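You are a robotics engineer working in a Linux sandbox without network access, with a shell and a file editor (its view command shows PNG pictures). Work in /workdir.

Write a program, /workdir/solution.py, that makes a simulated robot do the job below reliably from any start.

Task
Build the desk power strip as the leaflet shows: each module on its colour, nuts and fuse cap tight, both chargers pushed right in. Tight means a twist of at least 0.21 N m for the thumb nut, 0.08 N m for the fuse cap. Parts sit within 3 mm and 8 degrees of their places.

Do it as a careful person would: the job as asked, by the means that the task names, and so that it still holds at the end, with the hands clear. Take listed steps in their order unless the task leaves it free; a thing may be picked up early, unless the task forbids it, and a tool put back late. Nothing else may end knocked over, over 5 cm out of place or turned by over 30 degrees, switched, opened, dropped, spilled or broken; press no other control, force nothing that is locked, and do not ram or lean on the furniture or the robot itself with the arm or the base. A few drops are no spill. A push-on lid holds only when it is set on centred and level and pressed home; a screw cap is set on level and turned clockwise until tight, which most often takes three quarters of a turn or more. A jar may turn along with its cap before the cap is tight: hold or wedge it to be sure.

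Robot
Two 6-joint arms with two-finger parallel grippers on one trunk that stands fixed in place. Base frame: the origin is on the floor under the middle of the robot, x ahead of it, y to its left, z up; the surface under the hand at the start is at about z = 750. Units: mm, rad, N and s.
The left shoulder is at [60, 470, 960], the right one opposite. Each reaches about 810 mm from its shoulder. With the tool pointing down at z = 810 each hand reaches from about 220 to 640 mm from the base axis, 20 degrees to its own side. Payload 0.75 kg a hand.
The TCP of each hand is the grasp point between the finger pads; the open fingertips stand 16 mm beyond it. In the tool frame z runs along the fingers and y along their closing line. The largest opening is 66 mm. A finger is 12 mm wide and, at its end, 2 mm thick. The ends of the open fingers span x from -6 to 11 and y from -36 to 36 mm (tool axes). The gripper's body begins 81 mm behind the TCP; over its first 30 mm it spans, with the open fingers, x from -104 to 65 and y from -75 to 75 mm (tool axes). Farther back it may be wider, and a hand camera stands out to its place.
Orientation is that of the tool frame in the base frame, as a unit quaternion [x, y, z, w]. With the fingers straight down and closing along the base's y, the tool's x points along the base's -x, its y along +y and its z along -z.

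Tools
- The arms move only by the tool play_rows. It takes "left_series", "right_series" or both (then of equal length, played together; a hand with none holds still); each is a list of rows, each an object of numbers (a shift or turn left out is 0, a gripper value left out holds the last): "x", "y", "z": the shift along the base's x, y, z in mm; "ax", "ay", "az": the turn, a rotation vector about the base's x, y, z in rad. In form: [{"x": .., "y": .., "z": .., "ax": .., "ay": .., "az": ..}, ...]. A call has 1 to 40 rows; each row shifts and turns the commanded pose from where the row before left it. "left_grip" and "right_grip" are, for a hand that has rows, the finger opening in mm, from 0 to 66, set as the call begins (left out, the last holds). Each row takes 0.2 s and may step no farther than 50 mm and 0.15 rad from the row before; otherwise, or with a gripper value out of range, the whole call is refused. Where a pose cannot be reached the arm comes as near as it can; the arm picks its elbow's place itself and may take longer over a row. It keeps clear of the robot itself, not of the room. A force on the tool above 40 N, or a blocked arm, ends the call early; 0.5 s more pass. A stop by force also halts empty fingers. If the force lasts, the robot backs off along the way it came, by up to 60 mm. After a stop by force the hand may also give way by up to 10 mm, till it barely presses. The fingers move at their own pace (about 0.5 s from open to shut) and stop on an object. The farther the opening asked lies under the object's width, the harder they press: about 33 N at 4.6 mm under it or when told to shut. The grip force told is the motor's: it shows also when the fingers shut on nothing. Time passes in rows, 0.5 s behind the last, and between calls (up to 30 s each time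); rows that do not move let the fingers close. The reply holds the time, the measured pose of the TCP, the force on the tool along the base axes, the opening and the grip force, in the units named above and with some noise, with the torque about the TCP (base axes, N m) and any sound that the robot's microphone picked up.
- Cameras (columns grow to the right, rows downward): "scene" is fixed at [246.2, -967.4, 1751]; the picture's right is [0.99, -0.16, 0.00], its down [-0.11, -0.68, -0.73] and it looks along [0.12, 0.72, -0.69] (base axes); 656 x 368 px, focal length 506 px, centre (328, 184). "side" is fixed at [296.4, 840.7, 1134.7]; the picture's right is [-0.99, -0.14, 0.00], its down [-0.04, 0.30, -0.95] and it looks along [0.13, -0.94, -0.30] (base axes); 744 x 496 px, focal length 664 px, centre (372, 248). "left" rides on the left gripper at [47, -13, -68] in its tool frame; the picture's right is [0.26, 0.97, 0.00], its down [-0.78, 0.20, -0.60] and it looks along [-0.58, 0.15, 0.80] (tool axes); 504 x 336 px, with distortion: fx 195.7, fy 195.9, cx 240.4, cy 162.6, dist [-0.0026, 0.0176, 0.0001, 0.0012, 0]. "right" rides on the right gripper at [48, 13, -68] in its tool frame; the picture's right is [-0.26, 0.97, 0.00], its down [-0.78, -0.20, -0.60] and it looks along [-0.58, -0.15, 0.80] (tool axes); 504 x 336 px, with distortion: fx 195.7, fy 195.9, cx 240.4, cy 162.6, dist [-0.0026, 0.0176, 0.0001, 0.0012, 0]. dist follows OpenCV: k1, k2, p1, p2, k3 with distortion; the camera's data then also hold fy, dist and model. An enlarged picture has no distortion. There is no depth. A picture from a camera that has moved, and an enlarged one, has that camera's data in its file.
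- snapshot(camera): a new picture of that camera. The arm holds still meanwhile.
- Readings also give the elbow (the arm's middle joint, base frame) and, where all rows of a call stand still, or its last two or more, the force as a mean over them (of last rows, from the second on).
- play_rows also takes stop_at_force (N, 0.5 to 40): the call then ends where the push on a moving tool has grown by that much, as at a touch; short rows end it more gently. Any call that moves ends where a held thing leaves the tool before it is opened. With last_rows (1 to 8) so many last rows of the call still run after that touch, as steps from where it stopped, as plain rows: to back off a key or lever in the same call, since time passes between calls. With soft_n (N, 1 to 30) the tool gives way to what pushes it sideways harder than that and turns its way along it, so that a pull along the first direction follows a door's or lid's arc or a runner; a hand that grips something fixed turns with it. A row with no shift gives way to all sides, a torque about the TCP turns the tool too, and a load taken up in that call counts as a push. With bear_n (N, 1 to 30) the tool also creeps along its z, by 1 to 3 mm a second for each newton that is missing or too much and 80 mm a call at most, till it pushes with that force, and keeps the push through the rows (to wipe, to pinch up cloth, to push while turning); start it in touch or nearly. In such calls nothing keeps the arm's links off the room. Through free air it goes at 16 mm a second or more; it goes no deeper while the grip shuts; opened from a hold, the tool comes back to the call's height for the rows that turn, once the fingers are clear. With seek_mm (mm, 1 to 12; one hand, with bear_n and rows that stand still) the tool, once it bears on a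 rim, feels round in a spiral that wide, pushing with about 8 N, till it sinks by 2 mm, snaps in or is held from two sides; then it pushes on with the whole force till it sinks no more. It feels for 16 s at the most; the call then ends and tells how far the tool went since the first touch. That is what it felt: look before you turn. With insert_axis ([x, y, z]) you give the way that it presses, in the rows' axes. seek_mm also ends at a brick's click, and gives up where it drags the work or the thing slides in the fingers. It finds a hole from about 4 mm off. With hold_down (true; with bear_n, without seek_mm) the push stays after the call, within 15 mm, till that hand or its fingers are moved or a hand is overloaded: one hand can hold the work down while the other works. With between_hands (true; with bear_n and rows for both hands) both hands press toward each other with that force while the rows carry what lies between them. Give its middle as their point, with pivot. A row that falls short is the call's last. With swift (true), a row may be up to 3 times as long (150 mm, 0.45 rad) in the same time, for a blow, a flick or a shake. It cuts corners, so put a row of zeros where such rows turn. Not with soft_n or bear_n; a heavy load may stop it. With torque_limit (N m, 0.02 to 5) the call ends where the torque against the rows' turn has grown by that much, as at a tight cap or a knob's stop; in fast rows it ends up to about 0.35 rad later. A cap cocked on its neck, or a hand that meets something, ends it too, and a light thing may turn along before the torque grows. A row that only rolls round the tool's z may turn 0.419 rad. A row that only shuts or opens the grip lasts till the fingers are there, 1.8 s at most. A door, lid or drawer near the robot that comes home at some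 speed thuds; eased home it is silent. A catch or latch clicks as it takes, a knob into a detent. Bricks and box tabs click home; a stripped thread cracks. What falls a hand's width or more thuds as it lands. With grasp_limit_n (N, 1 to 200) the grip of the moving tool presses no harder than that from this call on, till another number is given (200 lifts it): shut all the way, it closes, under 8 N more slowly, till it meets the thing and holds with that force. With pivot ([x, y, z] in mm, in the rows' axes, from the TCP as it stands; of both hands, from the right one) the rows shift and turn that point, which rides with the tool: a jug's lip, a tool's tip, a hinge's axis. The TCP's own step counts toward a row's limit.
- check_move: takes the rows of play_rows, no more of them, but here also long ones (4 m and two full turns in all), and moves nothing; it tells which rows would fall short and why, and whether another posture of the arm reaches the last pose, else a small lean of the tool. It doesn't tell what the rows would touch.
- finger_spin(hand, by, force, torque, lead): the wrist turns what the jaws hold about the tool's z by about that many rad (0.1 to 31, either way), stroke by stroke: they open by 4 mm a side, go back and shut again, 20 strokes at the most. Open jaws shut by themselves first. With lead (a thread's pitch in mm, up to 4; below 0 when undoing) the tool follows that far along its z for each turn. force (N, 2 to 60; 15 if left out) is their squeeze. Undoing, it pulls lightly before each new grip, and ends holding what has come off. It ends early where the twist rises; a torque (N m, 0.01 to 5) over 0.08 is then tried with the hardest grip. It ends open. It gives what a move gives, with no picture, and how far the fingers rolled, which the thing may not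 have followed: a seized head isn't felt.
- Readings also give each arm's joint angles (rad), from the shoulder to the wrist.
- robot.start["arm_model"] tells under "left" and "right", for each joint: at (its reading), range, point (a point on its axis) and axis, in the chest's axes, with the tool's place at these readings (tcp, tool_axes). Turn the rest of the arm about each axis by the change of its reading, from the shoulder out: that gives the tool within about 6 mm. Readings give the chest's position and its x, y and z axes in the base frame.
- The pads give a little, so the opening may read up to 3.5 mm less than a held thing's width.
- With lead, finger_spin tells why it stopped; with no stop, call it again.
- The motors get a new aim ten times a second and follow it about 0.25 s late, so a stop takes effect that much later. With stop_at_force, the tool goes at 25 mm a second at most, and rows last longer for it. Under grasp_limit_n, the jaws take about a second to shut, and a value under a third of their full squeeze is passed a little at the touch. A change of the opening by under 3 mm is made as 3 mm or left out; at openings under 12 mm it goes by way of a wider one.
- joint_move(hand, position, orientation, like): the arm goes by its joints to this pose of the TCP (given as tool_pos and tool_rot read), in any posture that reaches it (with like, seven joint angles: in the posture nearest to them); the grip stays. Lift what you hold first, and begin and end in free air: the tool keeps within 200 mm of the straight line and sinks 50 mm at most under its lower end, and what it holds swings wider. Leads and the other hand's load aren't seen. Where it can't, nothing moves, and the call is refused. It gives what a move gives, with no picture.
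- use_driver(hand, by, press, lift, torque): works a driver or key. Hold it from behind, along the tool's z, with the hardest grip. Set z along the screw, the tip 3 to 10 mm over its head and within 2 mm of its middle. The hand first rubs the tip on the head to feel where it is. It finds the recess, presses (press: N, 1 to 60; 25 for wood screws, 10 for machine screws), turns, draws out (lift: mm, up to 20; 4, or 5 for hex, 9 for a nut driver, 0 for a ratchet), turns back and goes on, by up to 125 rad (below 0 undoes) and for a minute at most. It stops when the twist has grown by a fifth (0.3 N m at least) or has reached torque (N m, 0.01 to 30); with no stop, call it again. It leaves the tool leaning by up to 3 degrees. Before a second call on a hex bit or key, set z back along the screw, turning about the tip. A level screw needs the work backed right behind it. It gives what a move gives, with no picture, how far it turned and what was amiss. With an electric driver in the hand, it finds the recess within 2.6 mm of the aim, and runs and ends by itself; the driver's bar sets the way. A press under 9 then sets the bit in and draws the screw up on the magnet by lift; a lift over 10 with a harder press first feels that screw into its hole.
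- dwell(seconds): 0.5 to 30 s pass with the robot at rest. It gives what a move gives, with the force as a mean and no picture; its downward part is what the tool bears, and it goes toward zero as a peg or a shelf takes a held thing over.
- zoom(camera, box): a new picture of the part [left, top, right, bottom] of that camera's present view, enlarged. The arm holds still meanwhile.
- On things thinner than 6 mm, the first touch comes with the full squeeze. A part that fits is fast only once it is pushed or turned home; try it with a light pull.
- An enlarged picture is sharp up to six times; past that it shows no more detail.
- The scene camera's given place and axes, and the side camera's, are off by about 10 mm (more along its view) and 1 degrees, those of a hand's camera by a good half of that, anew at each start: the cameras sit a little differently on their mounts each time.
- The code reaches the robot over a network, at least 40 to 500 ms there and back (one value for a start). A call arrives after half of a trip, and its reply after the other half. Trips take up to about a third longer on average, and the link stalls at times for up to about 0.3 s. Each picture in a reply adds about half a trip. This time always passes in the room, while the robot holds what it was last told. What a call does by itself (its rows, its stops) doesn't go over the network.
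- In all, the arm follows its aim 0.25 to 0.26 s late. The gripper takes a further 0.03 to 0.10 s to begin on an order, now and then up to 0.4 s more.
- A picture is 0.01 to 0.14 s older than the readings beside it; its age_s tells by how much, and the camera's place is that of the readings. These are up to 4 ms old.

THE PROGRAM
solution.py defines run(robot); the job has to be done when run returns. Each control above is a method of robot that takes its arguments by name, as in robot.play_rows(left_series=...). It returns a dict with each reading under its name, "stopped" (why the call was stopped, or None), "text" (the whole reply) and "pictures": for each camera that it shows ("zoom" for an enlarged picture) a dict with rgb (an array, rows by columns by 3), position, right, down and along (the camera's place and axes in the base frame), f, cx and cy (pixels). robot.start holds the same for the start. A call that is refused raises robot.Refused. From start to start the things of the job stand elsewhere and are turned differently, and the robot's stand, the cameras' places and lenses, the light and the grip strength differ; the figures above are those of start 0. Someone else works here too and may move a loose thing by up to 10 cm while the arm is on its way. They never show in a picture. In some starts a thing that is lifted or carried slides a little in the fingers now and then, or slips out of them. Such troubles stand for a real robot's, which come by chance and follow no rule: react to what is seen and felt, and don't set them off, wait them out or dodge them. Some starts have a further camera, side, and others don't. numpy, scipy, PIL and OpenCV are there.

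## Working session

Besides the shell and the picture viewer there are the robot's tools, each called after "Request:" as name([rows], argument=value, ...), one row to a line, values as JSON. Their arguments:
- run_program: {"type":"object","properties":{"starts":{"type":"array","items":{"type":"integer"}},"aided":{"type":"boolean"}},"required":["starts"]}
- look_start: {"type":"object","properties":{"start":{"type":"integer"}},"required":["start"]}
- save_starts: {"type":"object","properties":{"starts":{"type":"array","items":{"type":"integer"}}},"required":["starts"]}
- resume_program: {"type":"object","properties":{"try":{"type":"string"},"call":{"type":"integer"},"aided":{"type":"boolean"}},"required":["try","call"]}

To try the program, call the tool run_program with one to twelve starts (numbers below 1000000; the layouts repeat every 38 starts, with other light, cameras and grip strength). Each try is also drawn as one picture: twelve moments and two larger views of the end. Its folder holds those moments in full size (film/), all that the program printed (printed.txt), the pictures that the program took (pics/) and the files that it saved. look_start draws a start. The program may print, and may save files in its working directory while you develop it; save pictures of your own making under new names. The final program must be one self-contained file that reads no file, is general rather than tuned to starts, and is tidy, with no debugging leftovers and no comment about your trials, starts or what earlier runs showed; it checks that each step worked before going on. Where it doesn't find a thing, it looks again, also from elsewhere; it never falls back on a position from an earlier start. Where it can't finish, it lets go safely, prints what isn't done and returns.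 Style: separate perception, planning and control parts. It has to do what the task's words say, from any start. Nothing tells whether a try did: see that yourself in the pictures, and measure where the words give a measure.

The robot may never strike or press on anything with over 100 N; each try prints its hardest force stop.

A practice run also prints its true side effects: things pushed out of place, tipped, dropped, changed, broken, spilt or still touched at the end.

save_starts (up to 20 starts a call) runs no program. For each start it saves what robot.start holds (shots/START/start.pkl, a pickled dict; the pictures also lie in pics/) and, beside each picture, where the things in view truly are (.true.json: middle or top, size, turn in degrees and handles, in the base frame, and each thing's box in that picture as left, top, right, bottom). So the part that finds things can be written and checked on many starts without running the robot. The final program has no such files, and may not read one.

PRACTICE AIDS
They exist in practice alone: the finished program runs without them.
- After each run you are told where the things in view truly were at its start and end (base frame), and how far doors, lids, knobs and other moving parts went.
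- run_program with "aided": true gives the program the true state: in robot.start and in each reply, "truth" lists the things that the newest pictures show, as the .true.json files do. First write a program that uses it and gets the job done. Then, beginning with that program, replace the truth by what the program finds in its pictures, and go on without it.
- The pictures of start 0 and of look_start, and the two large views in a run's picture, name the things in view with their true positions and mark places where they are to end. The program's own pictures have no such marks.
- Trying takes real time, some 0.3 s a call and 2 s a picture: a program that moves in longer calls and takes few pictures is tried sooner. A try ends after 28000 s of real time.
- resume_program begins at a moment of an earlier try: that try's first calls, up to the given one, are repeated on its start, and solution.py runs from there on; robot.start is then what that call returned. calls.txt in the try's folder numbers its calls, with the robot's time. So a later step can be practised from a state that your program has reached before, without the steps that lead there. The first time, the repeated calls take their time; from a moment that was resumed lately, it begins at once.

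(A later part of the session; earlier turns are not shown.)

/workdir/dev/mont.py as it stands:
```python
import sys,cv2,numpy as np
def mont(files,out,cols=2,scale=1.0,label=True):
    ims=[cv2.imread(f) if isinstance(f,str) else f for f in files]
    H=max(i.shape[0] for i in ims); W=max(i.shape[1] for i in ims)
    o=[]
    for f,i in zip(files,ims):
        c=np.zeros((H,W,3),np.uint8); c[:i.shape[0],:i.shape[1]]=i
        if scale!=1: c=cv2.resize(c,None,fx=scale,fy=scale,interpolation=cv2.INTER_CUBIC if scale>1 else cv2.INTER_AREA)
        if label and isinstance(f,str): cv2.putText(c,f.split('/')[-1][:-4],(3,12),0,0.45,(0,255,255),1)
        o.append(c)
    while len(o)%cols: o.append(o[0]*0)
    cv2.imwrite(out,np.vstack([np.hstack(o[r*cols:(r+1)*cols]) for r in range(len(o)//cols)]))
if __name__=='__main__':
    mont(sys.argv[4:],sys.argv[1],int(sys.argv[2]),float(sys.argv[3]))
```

```bash
cd /workdir && awk '$1>=297' runs/032_start51/dev.txt | grep -E "INSPECT|inspect|SEARCH|found|PRINT|PLAN nut" | head -32 | cut -c1-150; echo; awk '$1>=340' runs/032_start49/dev.txt | grep -E "INSPECT|inspect|SEARCH|found|PRINT|PLAN nut" | head -22 | cut -c1-150; sed -n 1,250p src/e_vision.py
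```

```text
297 PRINT Trying again: the nut has left the left hand.
299 PLAN nut 13.0 [ 152 -113    8] pick:r10/w28 seat:r10/w28
311 PLAN nut 13.0 [ 154 -115   44] seat:r10/w28
427 INSPECT nut
433   inspect nut True score 0.00 [-190.   18.   55.] tilt 21
433   inspect nut False score 0.00 [-189.   14.   51.] tilt 113
433 SEARCH nut
437   found 1 of 1 [('nut', 0.58, [-200, -39, 7], 43)]
437 INSPECT nut
441   inspect nut True score 0.46 [-201.  -38.   11.] tilt 13
441   inspect nut False score 0.44 [-201.  -36.   13.] tilt 150
441 PRINT Trying again: the nut is not to be found.
443 INSPECT nut
447   inspect nut True score 0.42 [-201.  -39.   11.] tilt 11
447   inspect nut False score 0.41 [-199.  -35.   11.] tilt 163
447 SEARCH nut
451   found 1 of 1 [('nut', 0.62, [-201, -34, 6], 168)]
451 INSPECT nut
455   inspect nut True score 0.41 [-202.  -35.   10.] tilt 175
455   inspect nut False score 0.42 [-201.  -37.   15.] tilt 132
455 PRINT Trying again: the nut is not to be found.
457 INSPECT nut
461   inspect nut True score 0.40 [-202.  -35.   10.] tilt 175
461   inspect nut False score 0.43 [-201.  -38.   15.] tilt 132
461 SEARCH nut
465   found 0 of 1 []
482   found 1 of 1 [('nut', 0.55, [-200, -35, 9], 169)]
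482 INSPECT nut
487   inspect nut True score 0.40 [-202.  -35.   10.] tilt 175
487   inspect nut False score 0.43 [-199.  -35.   12.] tilt 164
487 PRINT Trying again: the nut is not to be found.
489 INSPECT nut

348 PRINT Trying again: the fingers missed the nut.
363 PRINT Trying again: the nut is not to be seen on its thread.
375 PRINT Trying again: the nut does not sit right.
384 PLAN nut 13.0 [-189 -101    8] pick:l0/w28 seat:l0/w28
396 PLAN nut 13.0 [-187  -99   50] seat:l0/w28
517 INSPECT nut
524   inspect nut True score 0.45 [202.  58.  53.] tilt 154
524   inspect nut False score 0.00 [188.  18.  65.] tilt 90
524 SEARCH nut
528   found 1 of 1 [('nut', 0.72, [155, 75, 16], 55)]
528 INSPECT nut
532   inspect nut True score 0.00 [156.  57.  37.] tilt 22
532   inspect nut False score 0.00 [145.  62.  64.] tilt 98
532 PRINT Trying again: the nut is not to be found.
534 INSPECT nut
538   inspect nut True score 0.00 [146.  59.  11.] tilt 153
538   inspect nut False score 0.00 [140.  67.  52.] tilt 106
538 SEARCH nut
542   found 0 of 1 []
560   found 0 of 1 []
560 PRINT Trying again: the nut is not to be found.
562 INSPECT nut


# ======================================================================================
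# Perception: pictures, and poses fitted to the edges in them.
# ======================================================================================

class View:
    """A picture, the camera's pose, and the bodies of the robot that stand in the way."""

    jitter = 1.2e-3  # the angle by which the camera's aim may be off

    def __init__(self, picture, camera):
        self.camera = camera
        self.rgb = picture["rgb"]
        self.size = np.array(self.rgb.shape[1::-1])
        axes = np.c_[picture["right"], picture["down"], picture["along"]]
        self.read = pose(picture["position"], Rotation.from_matrix(axes).as_matrix())
        self.pose = self.read
        self.focal = np.array([picture["f"], picture.get("fy", picture["f"])])
        self.centre = np.array([picture["cx"], picture["cy"]]) - 0.5
        self.dist = picture.get("dist")
        self.joints, self.openings = {}, {}
        self.robot = []

    @property
    def eye(self):
        return self.pose[:3, 3]

    def smooth(self):
        return cv2.GaussianBlur(self.rgb.astype(np.float32), (0, 0), 0.7)

    def field(self, blur):
        """Where edges are and which way they run: the gradient's doubled angle, blurred."""
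        gx, gy = cv2.Sobel(self.smooth, -1, 1, 0) / 8, cv2.Sobel(self.smooth, -1, 0, 1) / 8
        xx, yy, xy = (gx * gx).sum(2), (gy * gy).sum(2), (gx * gy).sum(2)
        return cv2.GaussianBlur(np.dstack([xx - yy, 2 * xy]) / (xx + yy + 25)[..., None], (0, 0), blur)

    def move(self, by):
        """Moves the camera, with the fingers before it."""
        self.pose = by @ self.pose
        self.robot[:2] = [(shape, by @ T) for shape, T in self.robot[:2]]

    def project(self, points):
        """Pixels of points; what lies behind the camera lands far outside the picture."""
        local = (points - self.eye) @ self.pose[:3, :3]
        depth = local[..., 2:]
        flat = np.where(depth > 5, np.clip(local[..., :2] / np.maximum(depth, 5), -9, 9), 9)
        if self.dist is not None:
            k1, k2, p1, p2, k3 = self.dist
            x, y = flat[..., :1], flat[..., 1:]
            r2 = np.minimum(x * x + y * y, 4)
            skew = np.concatenate([2 * p1 * x * y + p2 * (r2 + 2 * x * x),
                                   p1 * (r2 + 2 * y * y) + 2 * p2 * x * y], -1)
            flat = flat * (1 + r2 * (k1 + r2 * (k2 + r2 * k3))) + skew
        return flat * self.focal + self.centre

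    def inside(self, pixels, border=2):
        return ((pixels >= border) & (pixels <= self.size - 1 - border)).all(-1)

    def look_up(self, image, pixels):
        """The image's values at the pixels, zero outside of it."""
        index = np.clip(np.rint(pixels).astype(int), 0, self.size - 1)
        values = image[index[..., 1], index[..., 0]]
        return values * self.inside(pixels, 0).reshape(values.shape[:pixels.ndim - 1] + (1,) * (image.ndim - 2))

    def scale(self, point):
        """Pixels a millimetre at this point."""
        return self.focal[0] / max(20.0, (point - self.eye) @ self.pose[:3, 2])

    def shows(self, points, others=(), margin=1.5):
        """Which points are in the picture, with neither the robot nor the other bodies before them."""
        shown = self.inside(self.project(points))
        for bodies, grow in ((self.robot, margin), (others, -0.1)):
            for shape, T in bodies:
                if shown.any():
                    back = inverse(T)
                    shown[shown] = ~shape.hides(apply(back, points[shown]), apply(back, self.eye), grow)
        return shown


def visible_edges(view, shape, T, others=(), margin=1.5, most=400):
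    """Places, tangents and weights of the shape's edge points that the view shows."""
    eye = apply(inverse(T), view.eye)
    points, tangents, weights = shape.edges(eye)
    kept = np.flatnonzero((weights > 0) & view.inside(view.project(apply(T, points))))
    kept = kept[::1 + len(kept) // (2 * most)]
    kept = kept[~shape.hides(points[kept], eye, -0.15)]
    kept = kept[view.shows(apply(T, points[kept]), others, margin)]
    return apply(T, points[kept]), tangents[kept] @ T[:3, :3].T, weights[kept]


class Match:
    """For each visible edge point of a shape, the nearest edges in the picture, across it."""

    def __init__(self, view, shape, T, reach, others=(), margin=1.5):
        """reach is how far to search, in pixels."""
        self.view = view
        self.points, tangents, self.weights = visible_edges(view, shape, T, others, margin)
        self.count = len(self.points)
        self.across = unit(cross(self.points - view.eye, tangents))
        if self.count:
            self._measure(tangents, reach)

    def _measure(self, tangents, reach):
        view = self.view
        pixels = view.project(self.points)
        along = unit(view.project(self.points + 0.1 * tangents) - pixels)
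        normal = np.c_[-along[:, 1], along[:, 0]]
        gain = ((view.project(self.points + 0.1 * self.across) - pixels) * normal).sum(1) / 0.1
        self.across *= np.sign(gain)[:, None]
        self.gain = np.maximum(np.abs(gain), 1e-3)
        step = 0.5 if reach < 8 else 1.0
        offsets = np.arange(-reach - 2 * step, reach + 2.1 * step, step)
        profile = 0
        for slide in (-1.5, 0, 1.5):
            at = ((pixels + slide * along)[:, None] + offsets[:, None] * normal[:, None]).astype(np.float32)
            profile += cv2.remap(view.smooth, at[..., 0], at[..., 1], cv2.INTER_LINEAR,
                                 borderMode=cv2.BORDER_REPLICATE) / 3
        slope = np.linalg.norm(profile[:, 2:] - profile[:, :-2], axis=2) / (2 * step)
        before, here, after = slope[:, :-2], slope[:, 1:-1], slope[:, 2:]
        peaks = np.where((here >= before) & (here > after), here, 0)
        best = np.argsort(-peaks, axis=1)[:, :4]
        shift = 0.5 * step * (before - after) / np.minimum(before - 2 * here + after, -1e-6)
        self.offsets = np.take_along_axis(offsets[2:-2] + np.clip(shift, -step, step), best, 1)
        self.strengths = np.clip((np.take_along_axis(peaks, best, 1) - 1.5) / 8, 0, 1) ** 0.5

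    def rates(self, centre):
        """Pixels that each point moves across its edge as the shape shifts and turns about centre."""
        return np.c_[self.across, cross(self.points - centre, self.across)] * self.gain[:, None]

    def weigh(self, moved, width):
        """The offsets left to the likeliest edges once the points have moved, and the trust in them."""
        left = self.offsets - moved[:, None]
        trust = self.strengths / (1 + (left / (width + 0.12 * self.gain[:, None])) ** 2) ** 2
        rows, best = np.arange(self.count), trust.argmax(1)
        return left[rows, best], trust[rows, best]

    def precision(self):
        """Each point's weight as a measurement; the points of one picture err together."""
        return self.weights / (0.35 ** 2 + (0.12 * self.gain) ** 2) * min(1.0, 40 / self.weights.sum())


def solve(terms, information, offset, widths):
    """The step of the unknowns that best fits the matches, given their prior.

    A term is a match and how far its points move with each unknown. Returns the step and
    the share of the edges that then lie on edges in the pictures.
    """
    step = np.zeros(len(offset))
    for width in widths:
        total, pull, found, count = information.copy(), -information @ (offset + step), 0.0, 1e-9
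        for match, rates in terms:
            left, trust = match.weigh(rates @ step, width)
            weighted = rates.T * (trust * match.precision())
            total += weighted @ rates
            pull += weighted @ left
            share = min(1.0, 60 / match.weights.sum())
            found += share * match.weights @ match.weigh(rates @ step, 1.2)[1]
            count += share * match.weights.sum()
        step += np.linalg.solve(total, pull)
    return step, found / count


Fit = collections.namedtuple("Fit", "pose support count")


def fit_pose(shape, T, views, sigma, reach, others=(), centre=None, axes=np.eye(3), margin=1.5):
    """Fits a shape's pose to the views, searching within so many millimetres.

    The prior is T with the standard deviations sigma (shift, turn; in the given axes) about
    centre, a point of the shape.
    """
    pivot = pose(shape.centre if centre is None else centre)
    now = prior = T @ pivot
    frame, aims = np.kron(np.eye(2), axes), np.zeros((len(views), 2))
    information = np.diag(np.r_[np.zeros(6), np.repeat([view.jitter for view in views], 2) ** -2])
    information[:6, :6] = frame @ np.diag(np.array(sigma, float) ** -2) @ frame.T
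    for share in (1.0, 0.6, 0.3, 0.0):
        terms, widest = [], 0
        for k, view in enumerate(views):
            pixels = min(24.0, 2.5 + share * reach * view.scale(now[:3, 3]))
            seen = swung(now @ inverse(pivot), view.eye, view.pose[:3, :2] @ aims[k])
            match = Match(view, shape, seen, pixels, others, margin)
            if match.count > 3:
                rates = np.zeros((match.count, len(information)))
                rates[:, :6] = match.rates(now[:3, 3])
                rates[:, 6 + 2 * k:8 + 2 * k] = match.rates(view.eye)[:, 3:] @ view.pose[:3, :2]
                terms.append((match, rates))
                widest = max(widest, pixels)
        offset = np.r_[difference(now, prior), aims.ravel()]
        step, support = solve(terms, information, offset, np.geomspace(max(widest, 1), 0.9 + share, 6))
        now, aims = nudged(now, step[:6]), aims + step[6:].reshape(aims.shape)
    return Fit(now @ inverse(pivot), support, sum(match.count for match, _ in terms))


def edge_directions(view, points, tangents, weights):
    """What the view's field holds where these edge points lie on edges, weighted to a sum of one."""
    along = unit(view.project(points + 0.5 * tangents) - view.project(points))
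    doubled = np.c_[along[:, 1] ** 2 - along[:, 0] ** 2, -2 * along[:, 0] * along[:, 1]]
    return doubled * weights[:, None] / weights.sum()


def promising(shape, starts, shifts, views, step, others=(), count=3, margin=1.5):
    """Of the start poses, each shifted in all these ways, the few whose edges fit the views best."""
    scores = np.zeros((len(starts), len(shifts)))
    for view in views:
        blur = 0.45 * step * view.scale(apply(starts[0], shape.centre))
        field = view.field(max(1.0, 1.4 ** round(math.log(blur, 1.4))))
        for k, T in enumerate(starts):
            points, tangents, weights = visible_edges(view, shape, T, others, margin, max(70, int(shape.radius)))
            if len(points) > 8:
                found = view.look_up(field, view.project(points + shifts[:, None]))
                scores[k] += (found * edge_directions(view, points, tangents, weights)).sum((1, 2))
    best = []
    for _ in range(count):
        k, n = np.unravel_index(scores.argmax(), scores.shape)
        best.append(shifted(starts[k], shifts[n]))
        alike = [norm(difference(T, starts[k])[3:]) * shape.radius < 3 * step for T in starts]
        scores[np.ix_(alike, np.linalg.norm(shifts - shifts[n], axis=1) < 1.6 * step)] = -np.inf
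    return best


def steps_within(spread, step):
    count = int(spread / step)
    return np.arange(-count, count + 1) * step


def best_fit(fits, favour=0.0):
    """The fit that the edges bear out best; one that is mostly out of sight counts for less."""
    support, count = np.array([(fit.support, fit.count) for fit in fits]).T
    support[0] += favour
    return fits[int(np.argmax(support * np.minimum(1.0, (count + 1) / (0.8 * count.max() + 1)) ** 0.4))]


def track(shape, T, views, sigma, spread, sweep, others=(), centre=None, axes=np.eye(3), margin=1.5):
    """Fits a shape that may have slid in the plane of the first two axes.

    It may have gone by spread along them and turned by sweep about the third. A fit that lies
    away from T has to be clearly the better one.
    """
    centre = shape.centre if centre is None else centre
    step = max(1.5, spread / 7)
    angles = steps_within(sweep, max(sweep / 4, 1.5 * step / shape.radius))
    starts = [swung(T, apply(T, centre), angle * axes[:, 2]) for angle in angles]
    shifts = np.array(list(itertools.product(steps_within(spread, step), repeat=2))) @ axes[:, :2].T
    starts = [T] + promising(shape, starts, shifts, views, step, others, 2, margin)
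    return best_fit([fit_pose(shape, start, views, sigma, 1.5 * step, others, centre, axes, margin)
                     for start in starts], 0.03)
```

```bash
cd /workdir && ls runs/032_start49/o | grep -E "^05(2|3)" | tr '\n' ' '; awk '$1>=489 && $1<560' runs/032_start51/dev.txt | grep -E "INSPECT|inspect|SEARCH|found|PRINT|PLAN nut|sight_lo" | head -16 | cut -c1-130; python3 dev/mont.py /tmp/m.jpg 3 0.9 runs/032_start49/o/052[0-4]_i1.jpg runs/032_start49/o/053[0-2]_i1.jpg runs/032_start51/o/04{39,41}_i1.jpg; cat src/b_shape.py | sed -n 8,130p
```

```text
0521_i0.jpg 0521_i1.jpg 0524_i0.jpg 0524_i1.jpg 0530_i0.jpg 0530_i1.jpg 0532_i0.jpg 0532_i1.jpg 0536_i0.jpg 0536_i1.jpg 0538_i0.jpg 0538_i1.jpg 489 INSPECT nut
493   inspect nut True score 0.40 [-200.  -38.    8.] tilt 10
493   inspect nut False score 0.41 [-199.  -39.   17.] tilt 166
493 SEARCH nut
497   found 1 of 1 [('nut', 0.59, [-201, -38, 8], 25)]
497 INSPECT nut
501   inspect nut True score 0.44 [-201.  -38.   11.] tilt 15
501   inspect nut False score 0.85 [-200.  -35.   15.] tilt 90
501 PLAN nut 13.0 [-200  -34   14] pick:l0/w28 pass:r45/w28 lay:r10/w28 pick:l0/w28 seat:l0/w28
504   sight_loose nut l d [ 0.3 -0.3  0.6 -0.  -0.1 -0.1] sup 0.88 167
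506   sight_loose nut l d [ 0.1  0.2  0.2 -0.  -0.   0.1] sup 0.85 162
512   sight_load nut l d [ 0.3  0.3 -0.1 -0.   0.1  0.1] sup 0.91 108
512 PLAN nut 13.0 [-200  -35   52] pass:r45/w28 lay:r10/w28 pick:l0/w28 seat:l0/w28
515   sight_load nut l d [-0.   0.  -0.4 -1.6 -0.1  0.3] sup 0.92 108
526 PRINT Trying again: the right hand missed the nut.
530 PLAN nut 13.0 [  8 -40 148] pass:r44/w28 lay:r0/w28 pick:l10/w28 seat:l10/w28
    """Solids (as planes and as points on their skin) and edges (as weighted points)."""

    def __init__(self, spacing=1.5, grain=4.0):
        self.spacing, self.grain = spacing, grain
        self.rows = np.zeros((0, 14))
        self.outlines = []
        self.planes, self.firsts = np.zeros((0, 4)), []
        self.skin, self.normals = np.zeros((0, 3)), np.zeros((0, 3))
        self.centre, self.half, self.radius = np.zeros(3), np.zeros(3), 0.0

    def solid(self, corners):
        """The convex hull of the corners."""
        hull = ConvexHull(corners)
        _, distinct = np.unique(hull.equations.round(5) + 0.0, axis=0, return_index=True)
        self.firsts.append(len(self.planes))
        self.planes = np.vstack([self.planes, hull.equations[distinct]])
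        points, normals = [], []
        for triangle, plane in zip(hull.points[hull.simplices], hull.equations):
            count = math.ceil(np.linalg.norm(triangle - triangle[[1, 2, 0]], axis=1).max() / self.grain)
            i, j = np.triu_indices(count + 1)
            points.append(np.c_[i, j - i, count - j] @ triangle / count)
            normals.append(np.tile(plane[:3], (len(i), 1)))
        points, normals = np.vstack(points), np.vstack(normals)
        _, kept = np.unique(np.floor(points / self.grain), axis=0, return_index=True)
        self.skin = np.vstack([self.skin, points[kept], hull.points[hull.vertices]])
        self.normals = np.vstack([self.normals, normals[kept], np.zeros((len(hull.vertices), 3))])
        self._bound()

    def _bound(self):
        self.centre = (self.skin.min(0) + self.skin.max(0)) / 2
        self.half = self.skin.max(0) - self.centre
        self.radius = np.linalg.norm(self.skin - self.centre, axis=1).max()

    def join(self, other, at):
        """Takes in another shape, shifted to this place."""
        self.rows = np.vstack([self.rows, other.rows + np.r_[at, np.zeros(11)]])
        self.outlines += [(x + at[0], y + at[1], radius, low + at[2], high + at[2], weight)
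                          for x, y, radius, low, high, weight in other.outlines]
        self.firsts += [len(self.planes) + first for first in other.firsts]
        self.planes = np.vstack([self.planes, other.planes - np.outer(other.planes[:, :3] @ at, (0, 0, 0, 1))])
        self.skin, self.normals = np.vstack([self.skin, other.skin + at]), np.vstack([self.normals, other.normals])
        self._bound()

    def box(self, centre, size, rounding=0.0):
        signs = np.array(list(itertools.product((-1, 1), repeat=3)))
        half = np.array(size, float) / 2
        self.solid(np.vstack([centre + signs * (half - rounding * (1 - axis)) for axis in np.eye(3)]))

    def prism(self, x, y, radius, low, high):
        a = np.arange(16) * math.pi / 8
        rim = np.c_[x + radius * np.cos(a), y + radius * np.sin(a)]
        self.solid(np.vstack([np.c_[rim, np.full(16, z)] for z in (low, high)]))

    def _add_edge(self, points, tangents, weight, rounding=0.0, faces=(0, 0, 0, 0, 0, 0)):
        rows = np.zeros((len(points), 14))
        rows[:, :3], rows[:, 3:6], rows[:, 8:] = points, tangents, faces
        rows[:, 6], rows[:, 7] = weight, rounding
        if weight:
            self.rows = np.vstack([self.rows, rows])

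    def line(self, a, b, weight=1.0, rounding=0.0, faces=(0, 0, 0, 0, 0, 0)):
        a, b = np.array(a, float), np.array(b, float)
        count = max(2, int(norm(b - a) / self.spacing))
        share = (np.arange(count) + 1.0) / (count + 1)
        self._add_edge(a + share[:, None] * (b - a), unit(b - a), weight, rounding, faces)

    def rectangle(self, centre, size, weight=1.0):
        """A rectangle; one of its three sizes is zero."""
        u, v = [row for row in np.diag(size) / 2 if row.any()]
        corners = [centre + i * u + j * v for i, j in ((-1, -1), (1, -1), (1, 1), (-1, 1))]
        for k in range(4):
            self.line(corners[k - 1], corners[k], weight)

    def ring(self, centre, radius, weight=1.0):
        count = max(16, int(2 * math.pi * radius / self.spacing))
        a = np.arange(count) * 2 * math.pi / count
        cos, sin = np.cos(a), np.sin(a)
        self._add_edge(centre + radius * np.c_[cos, sin, 0 * a], np.c_[-sin, cos, 0 * a], weight)

    def frame(self, centre, size, rounding=0.0, top=1.0, sides=1.0, bottom=1.0):
        """The twelve edges of a box, weighted by where they lie."""
        half = np.array(size, float) / 2 - rounding
        for axis, s, t in itertools.product(range(3), (-1, 1), (-1, 1)):
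            along = np.eye(3)[axis]
            n1, n2 = s * np.eye(3)[axis - 1], t * np.eye(3)[axis - 2]
            middle = centre + (n1 + n2) * half
            weight = sides if axis == 2 else top if (n1 + n2)[2] > 0 else bottom
            self.line(middle - along * half, middle + along * half, weight, rounding, np.r_[n1, n2])

    def block(self, centre, size, rounding=0.0, **weights):
        self.box(centre, size, rounding)
        self.frame(centre, size, rounding, **weights)

    def tube(self, x, y, radius, low, high, top=1.0, sides=1.0, bottom=1.0):
        """An upright cylinder with its two rims and its outline."""
        self.prism(x, y, radius, low, high)
        self.ring((x, y, high), radius, top)
        self.ring((x, y, low), radius, bottom)
        self.outlines.append((x, y, radius, low, high, sides))

    def edges(self, eye):
        """Points, tangents and weights of the edges as they appear from eye (shape's frame)."""
        rows = self.rows
        points, tangents, weights = rows[:, :3].copy(), rows[:, 3:6], rows[:, 6].copy()
        soft = rows[:, 7] > 0
        if soft.any():
            sight, n1, n2 = eye - points[soft], rows[soft, 8:11], rows[soft, 11:14]
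            outline = ((sight * n1).sum(1) > 0) != ((sight * n2).sum(1) > 0)
            out = unit(cross(tangents[soft], sight))
            out *= np.sign((out * (n1 + n2)).sum(1))[:, None]
            points[soft] += np.where(outline[:, None], out, unit(n1 + n2)) * rows[soft, 7:8]
            weights[soft] *= np.where(outline, 1.0, 0.3 / (1 + rows[soft, 7]))
        for x, y, radius, low, high, weight in self.outlines:
            away = eye[:2] - (x, y)
            spread = math.acos(min(1.0, radius / max(norm(away), 1e-6)))
            count = max(2, int((high - low) / self.spacing))
            z = low + (high - low) * (np.arange(count) + 1.0) / (count + 1)
            for a in math.atan2(away[1], away[0]) + np.array([-spread, spread]):
                line = np.c_[0 * z + x + radius * math.cos(a), 0 * z + y + radius * math.sin(a), z]
                points = np.vstack([points, line])
                tangents = np.vstack([tangents, np.tile(EZ, (count, 1))])
                weights = np.r_[weights, np.full(count, weight if spread > 0.2 else 0.0)]
        return points, tangents, weights
```

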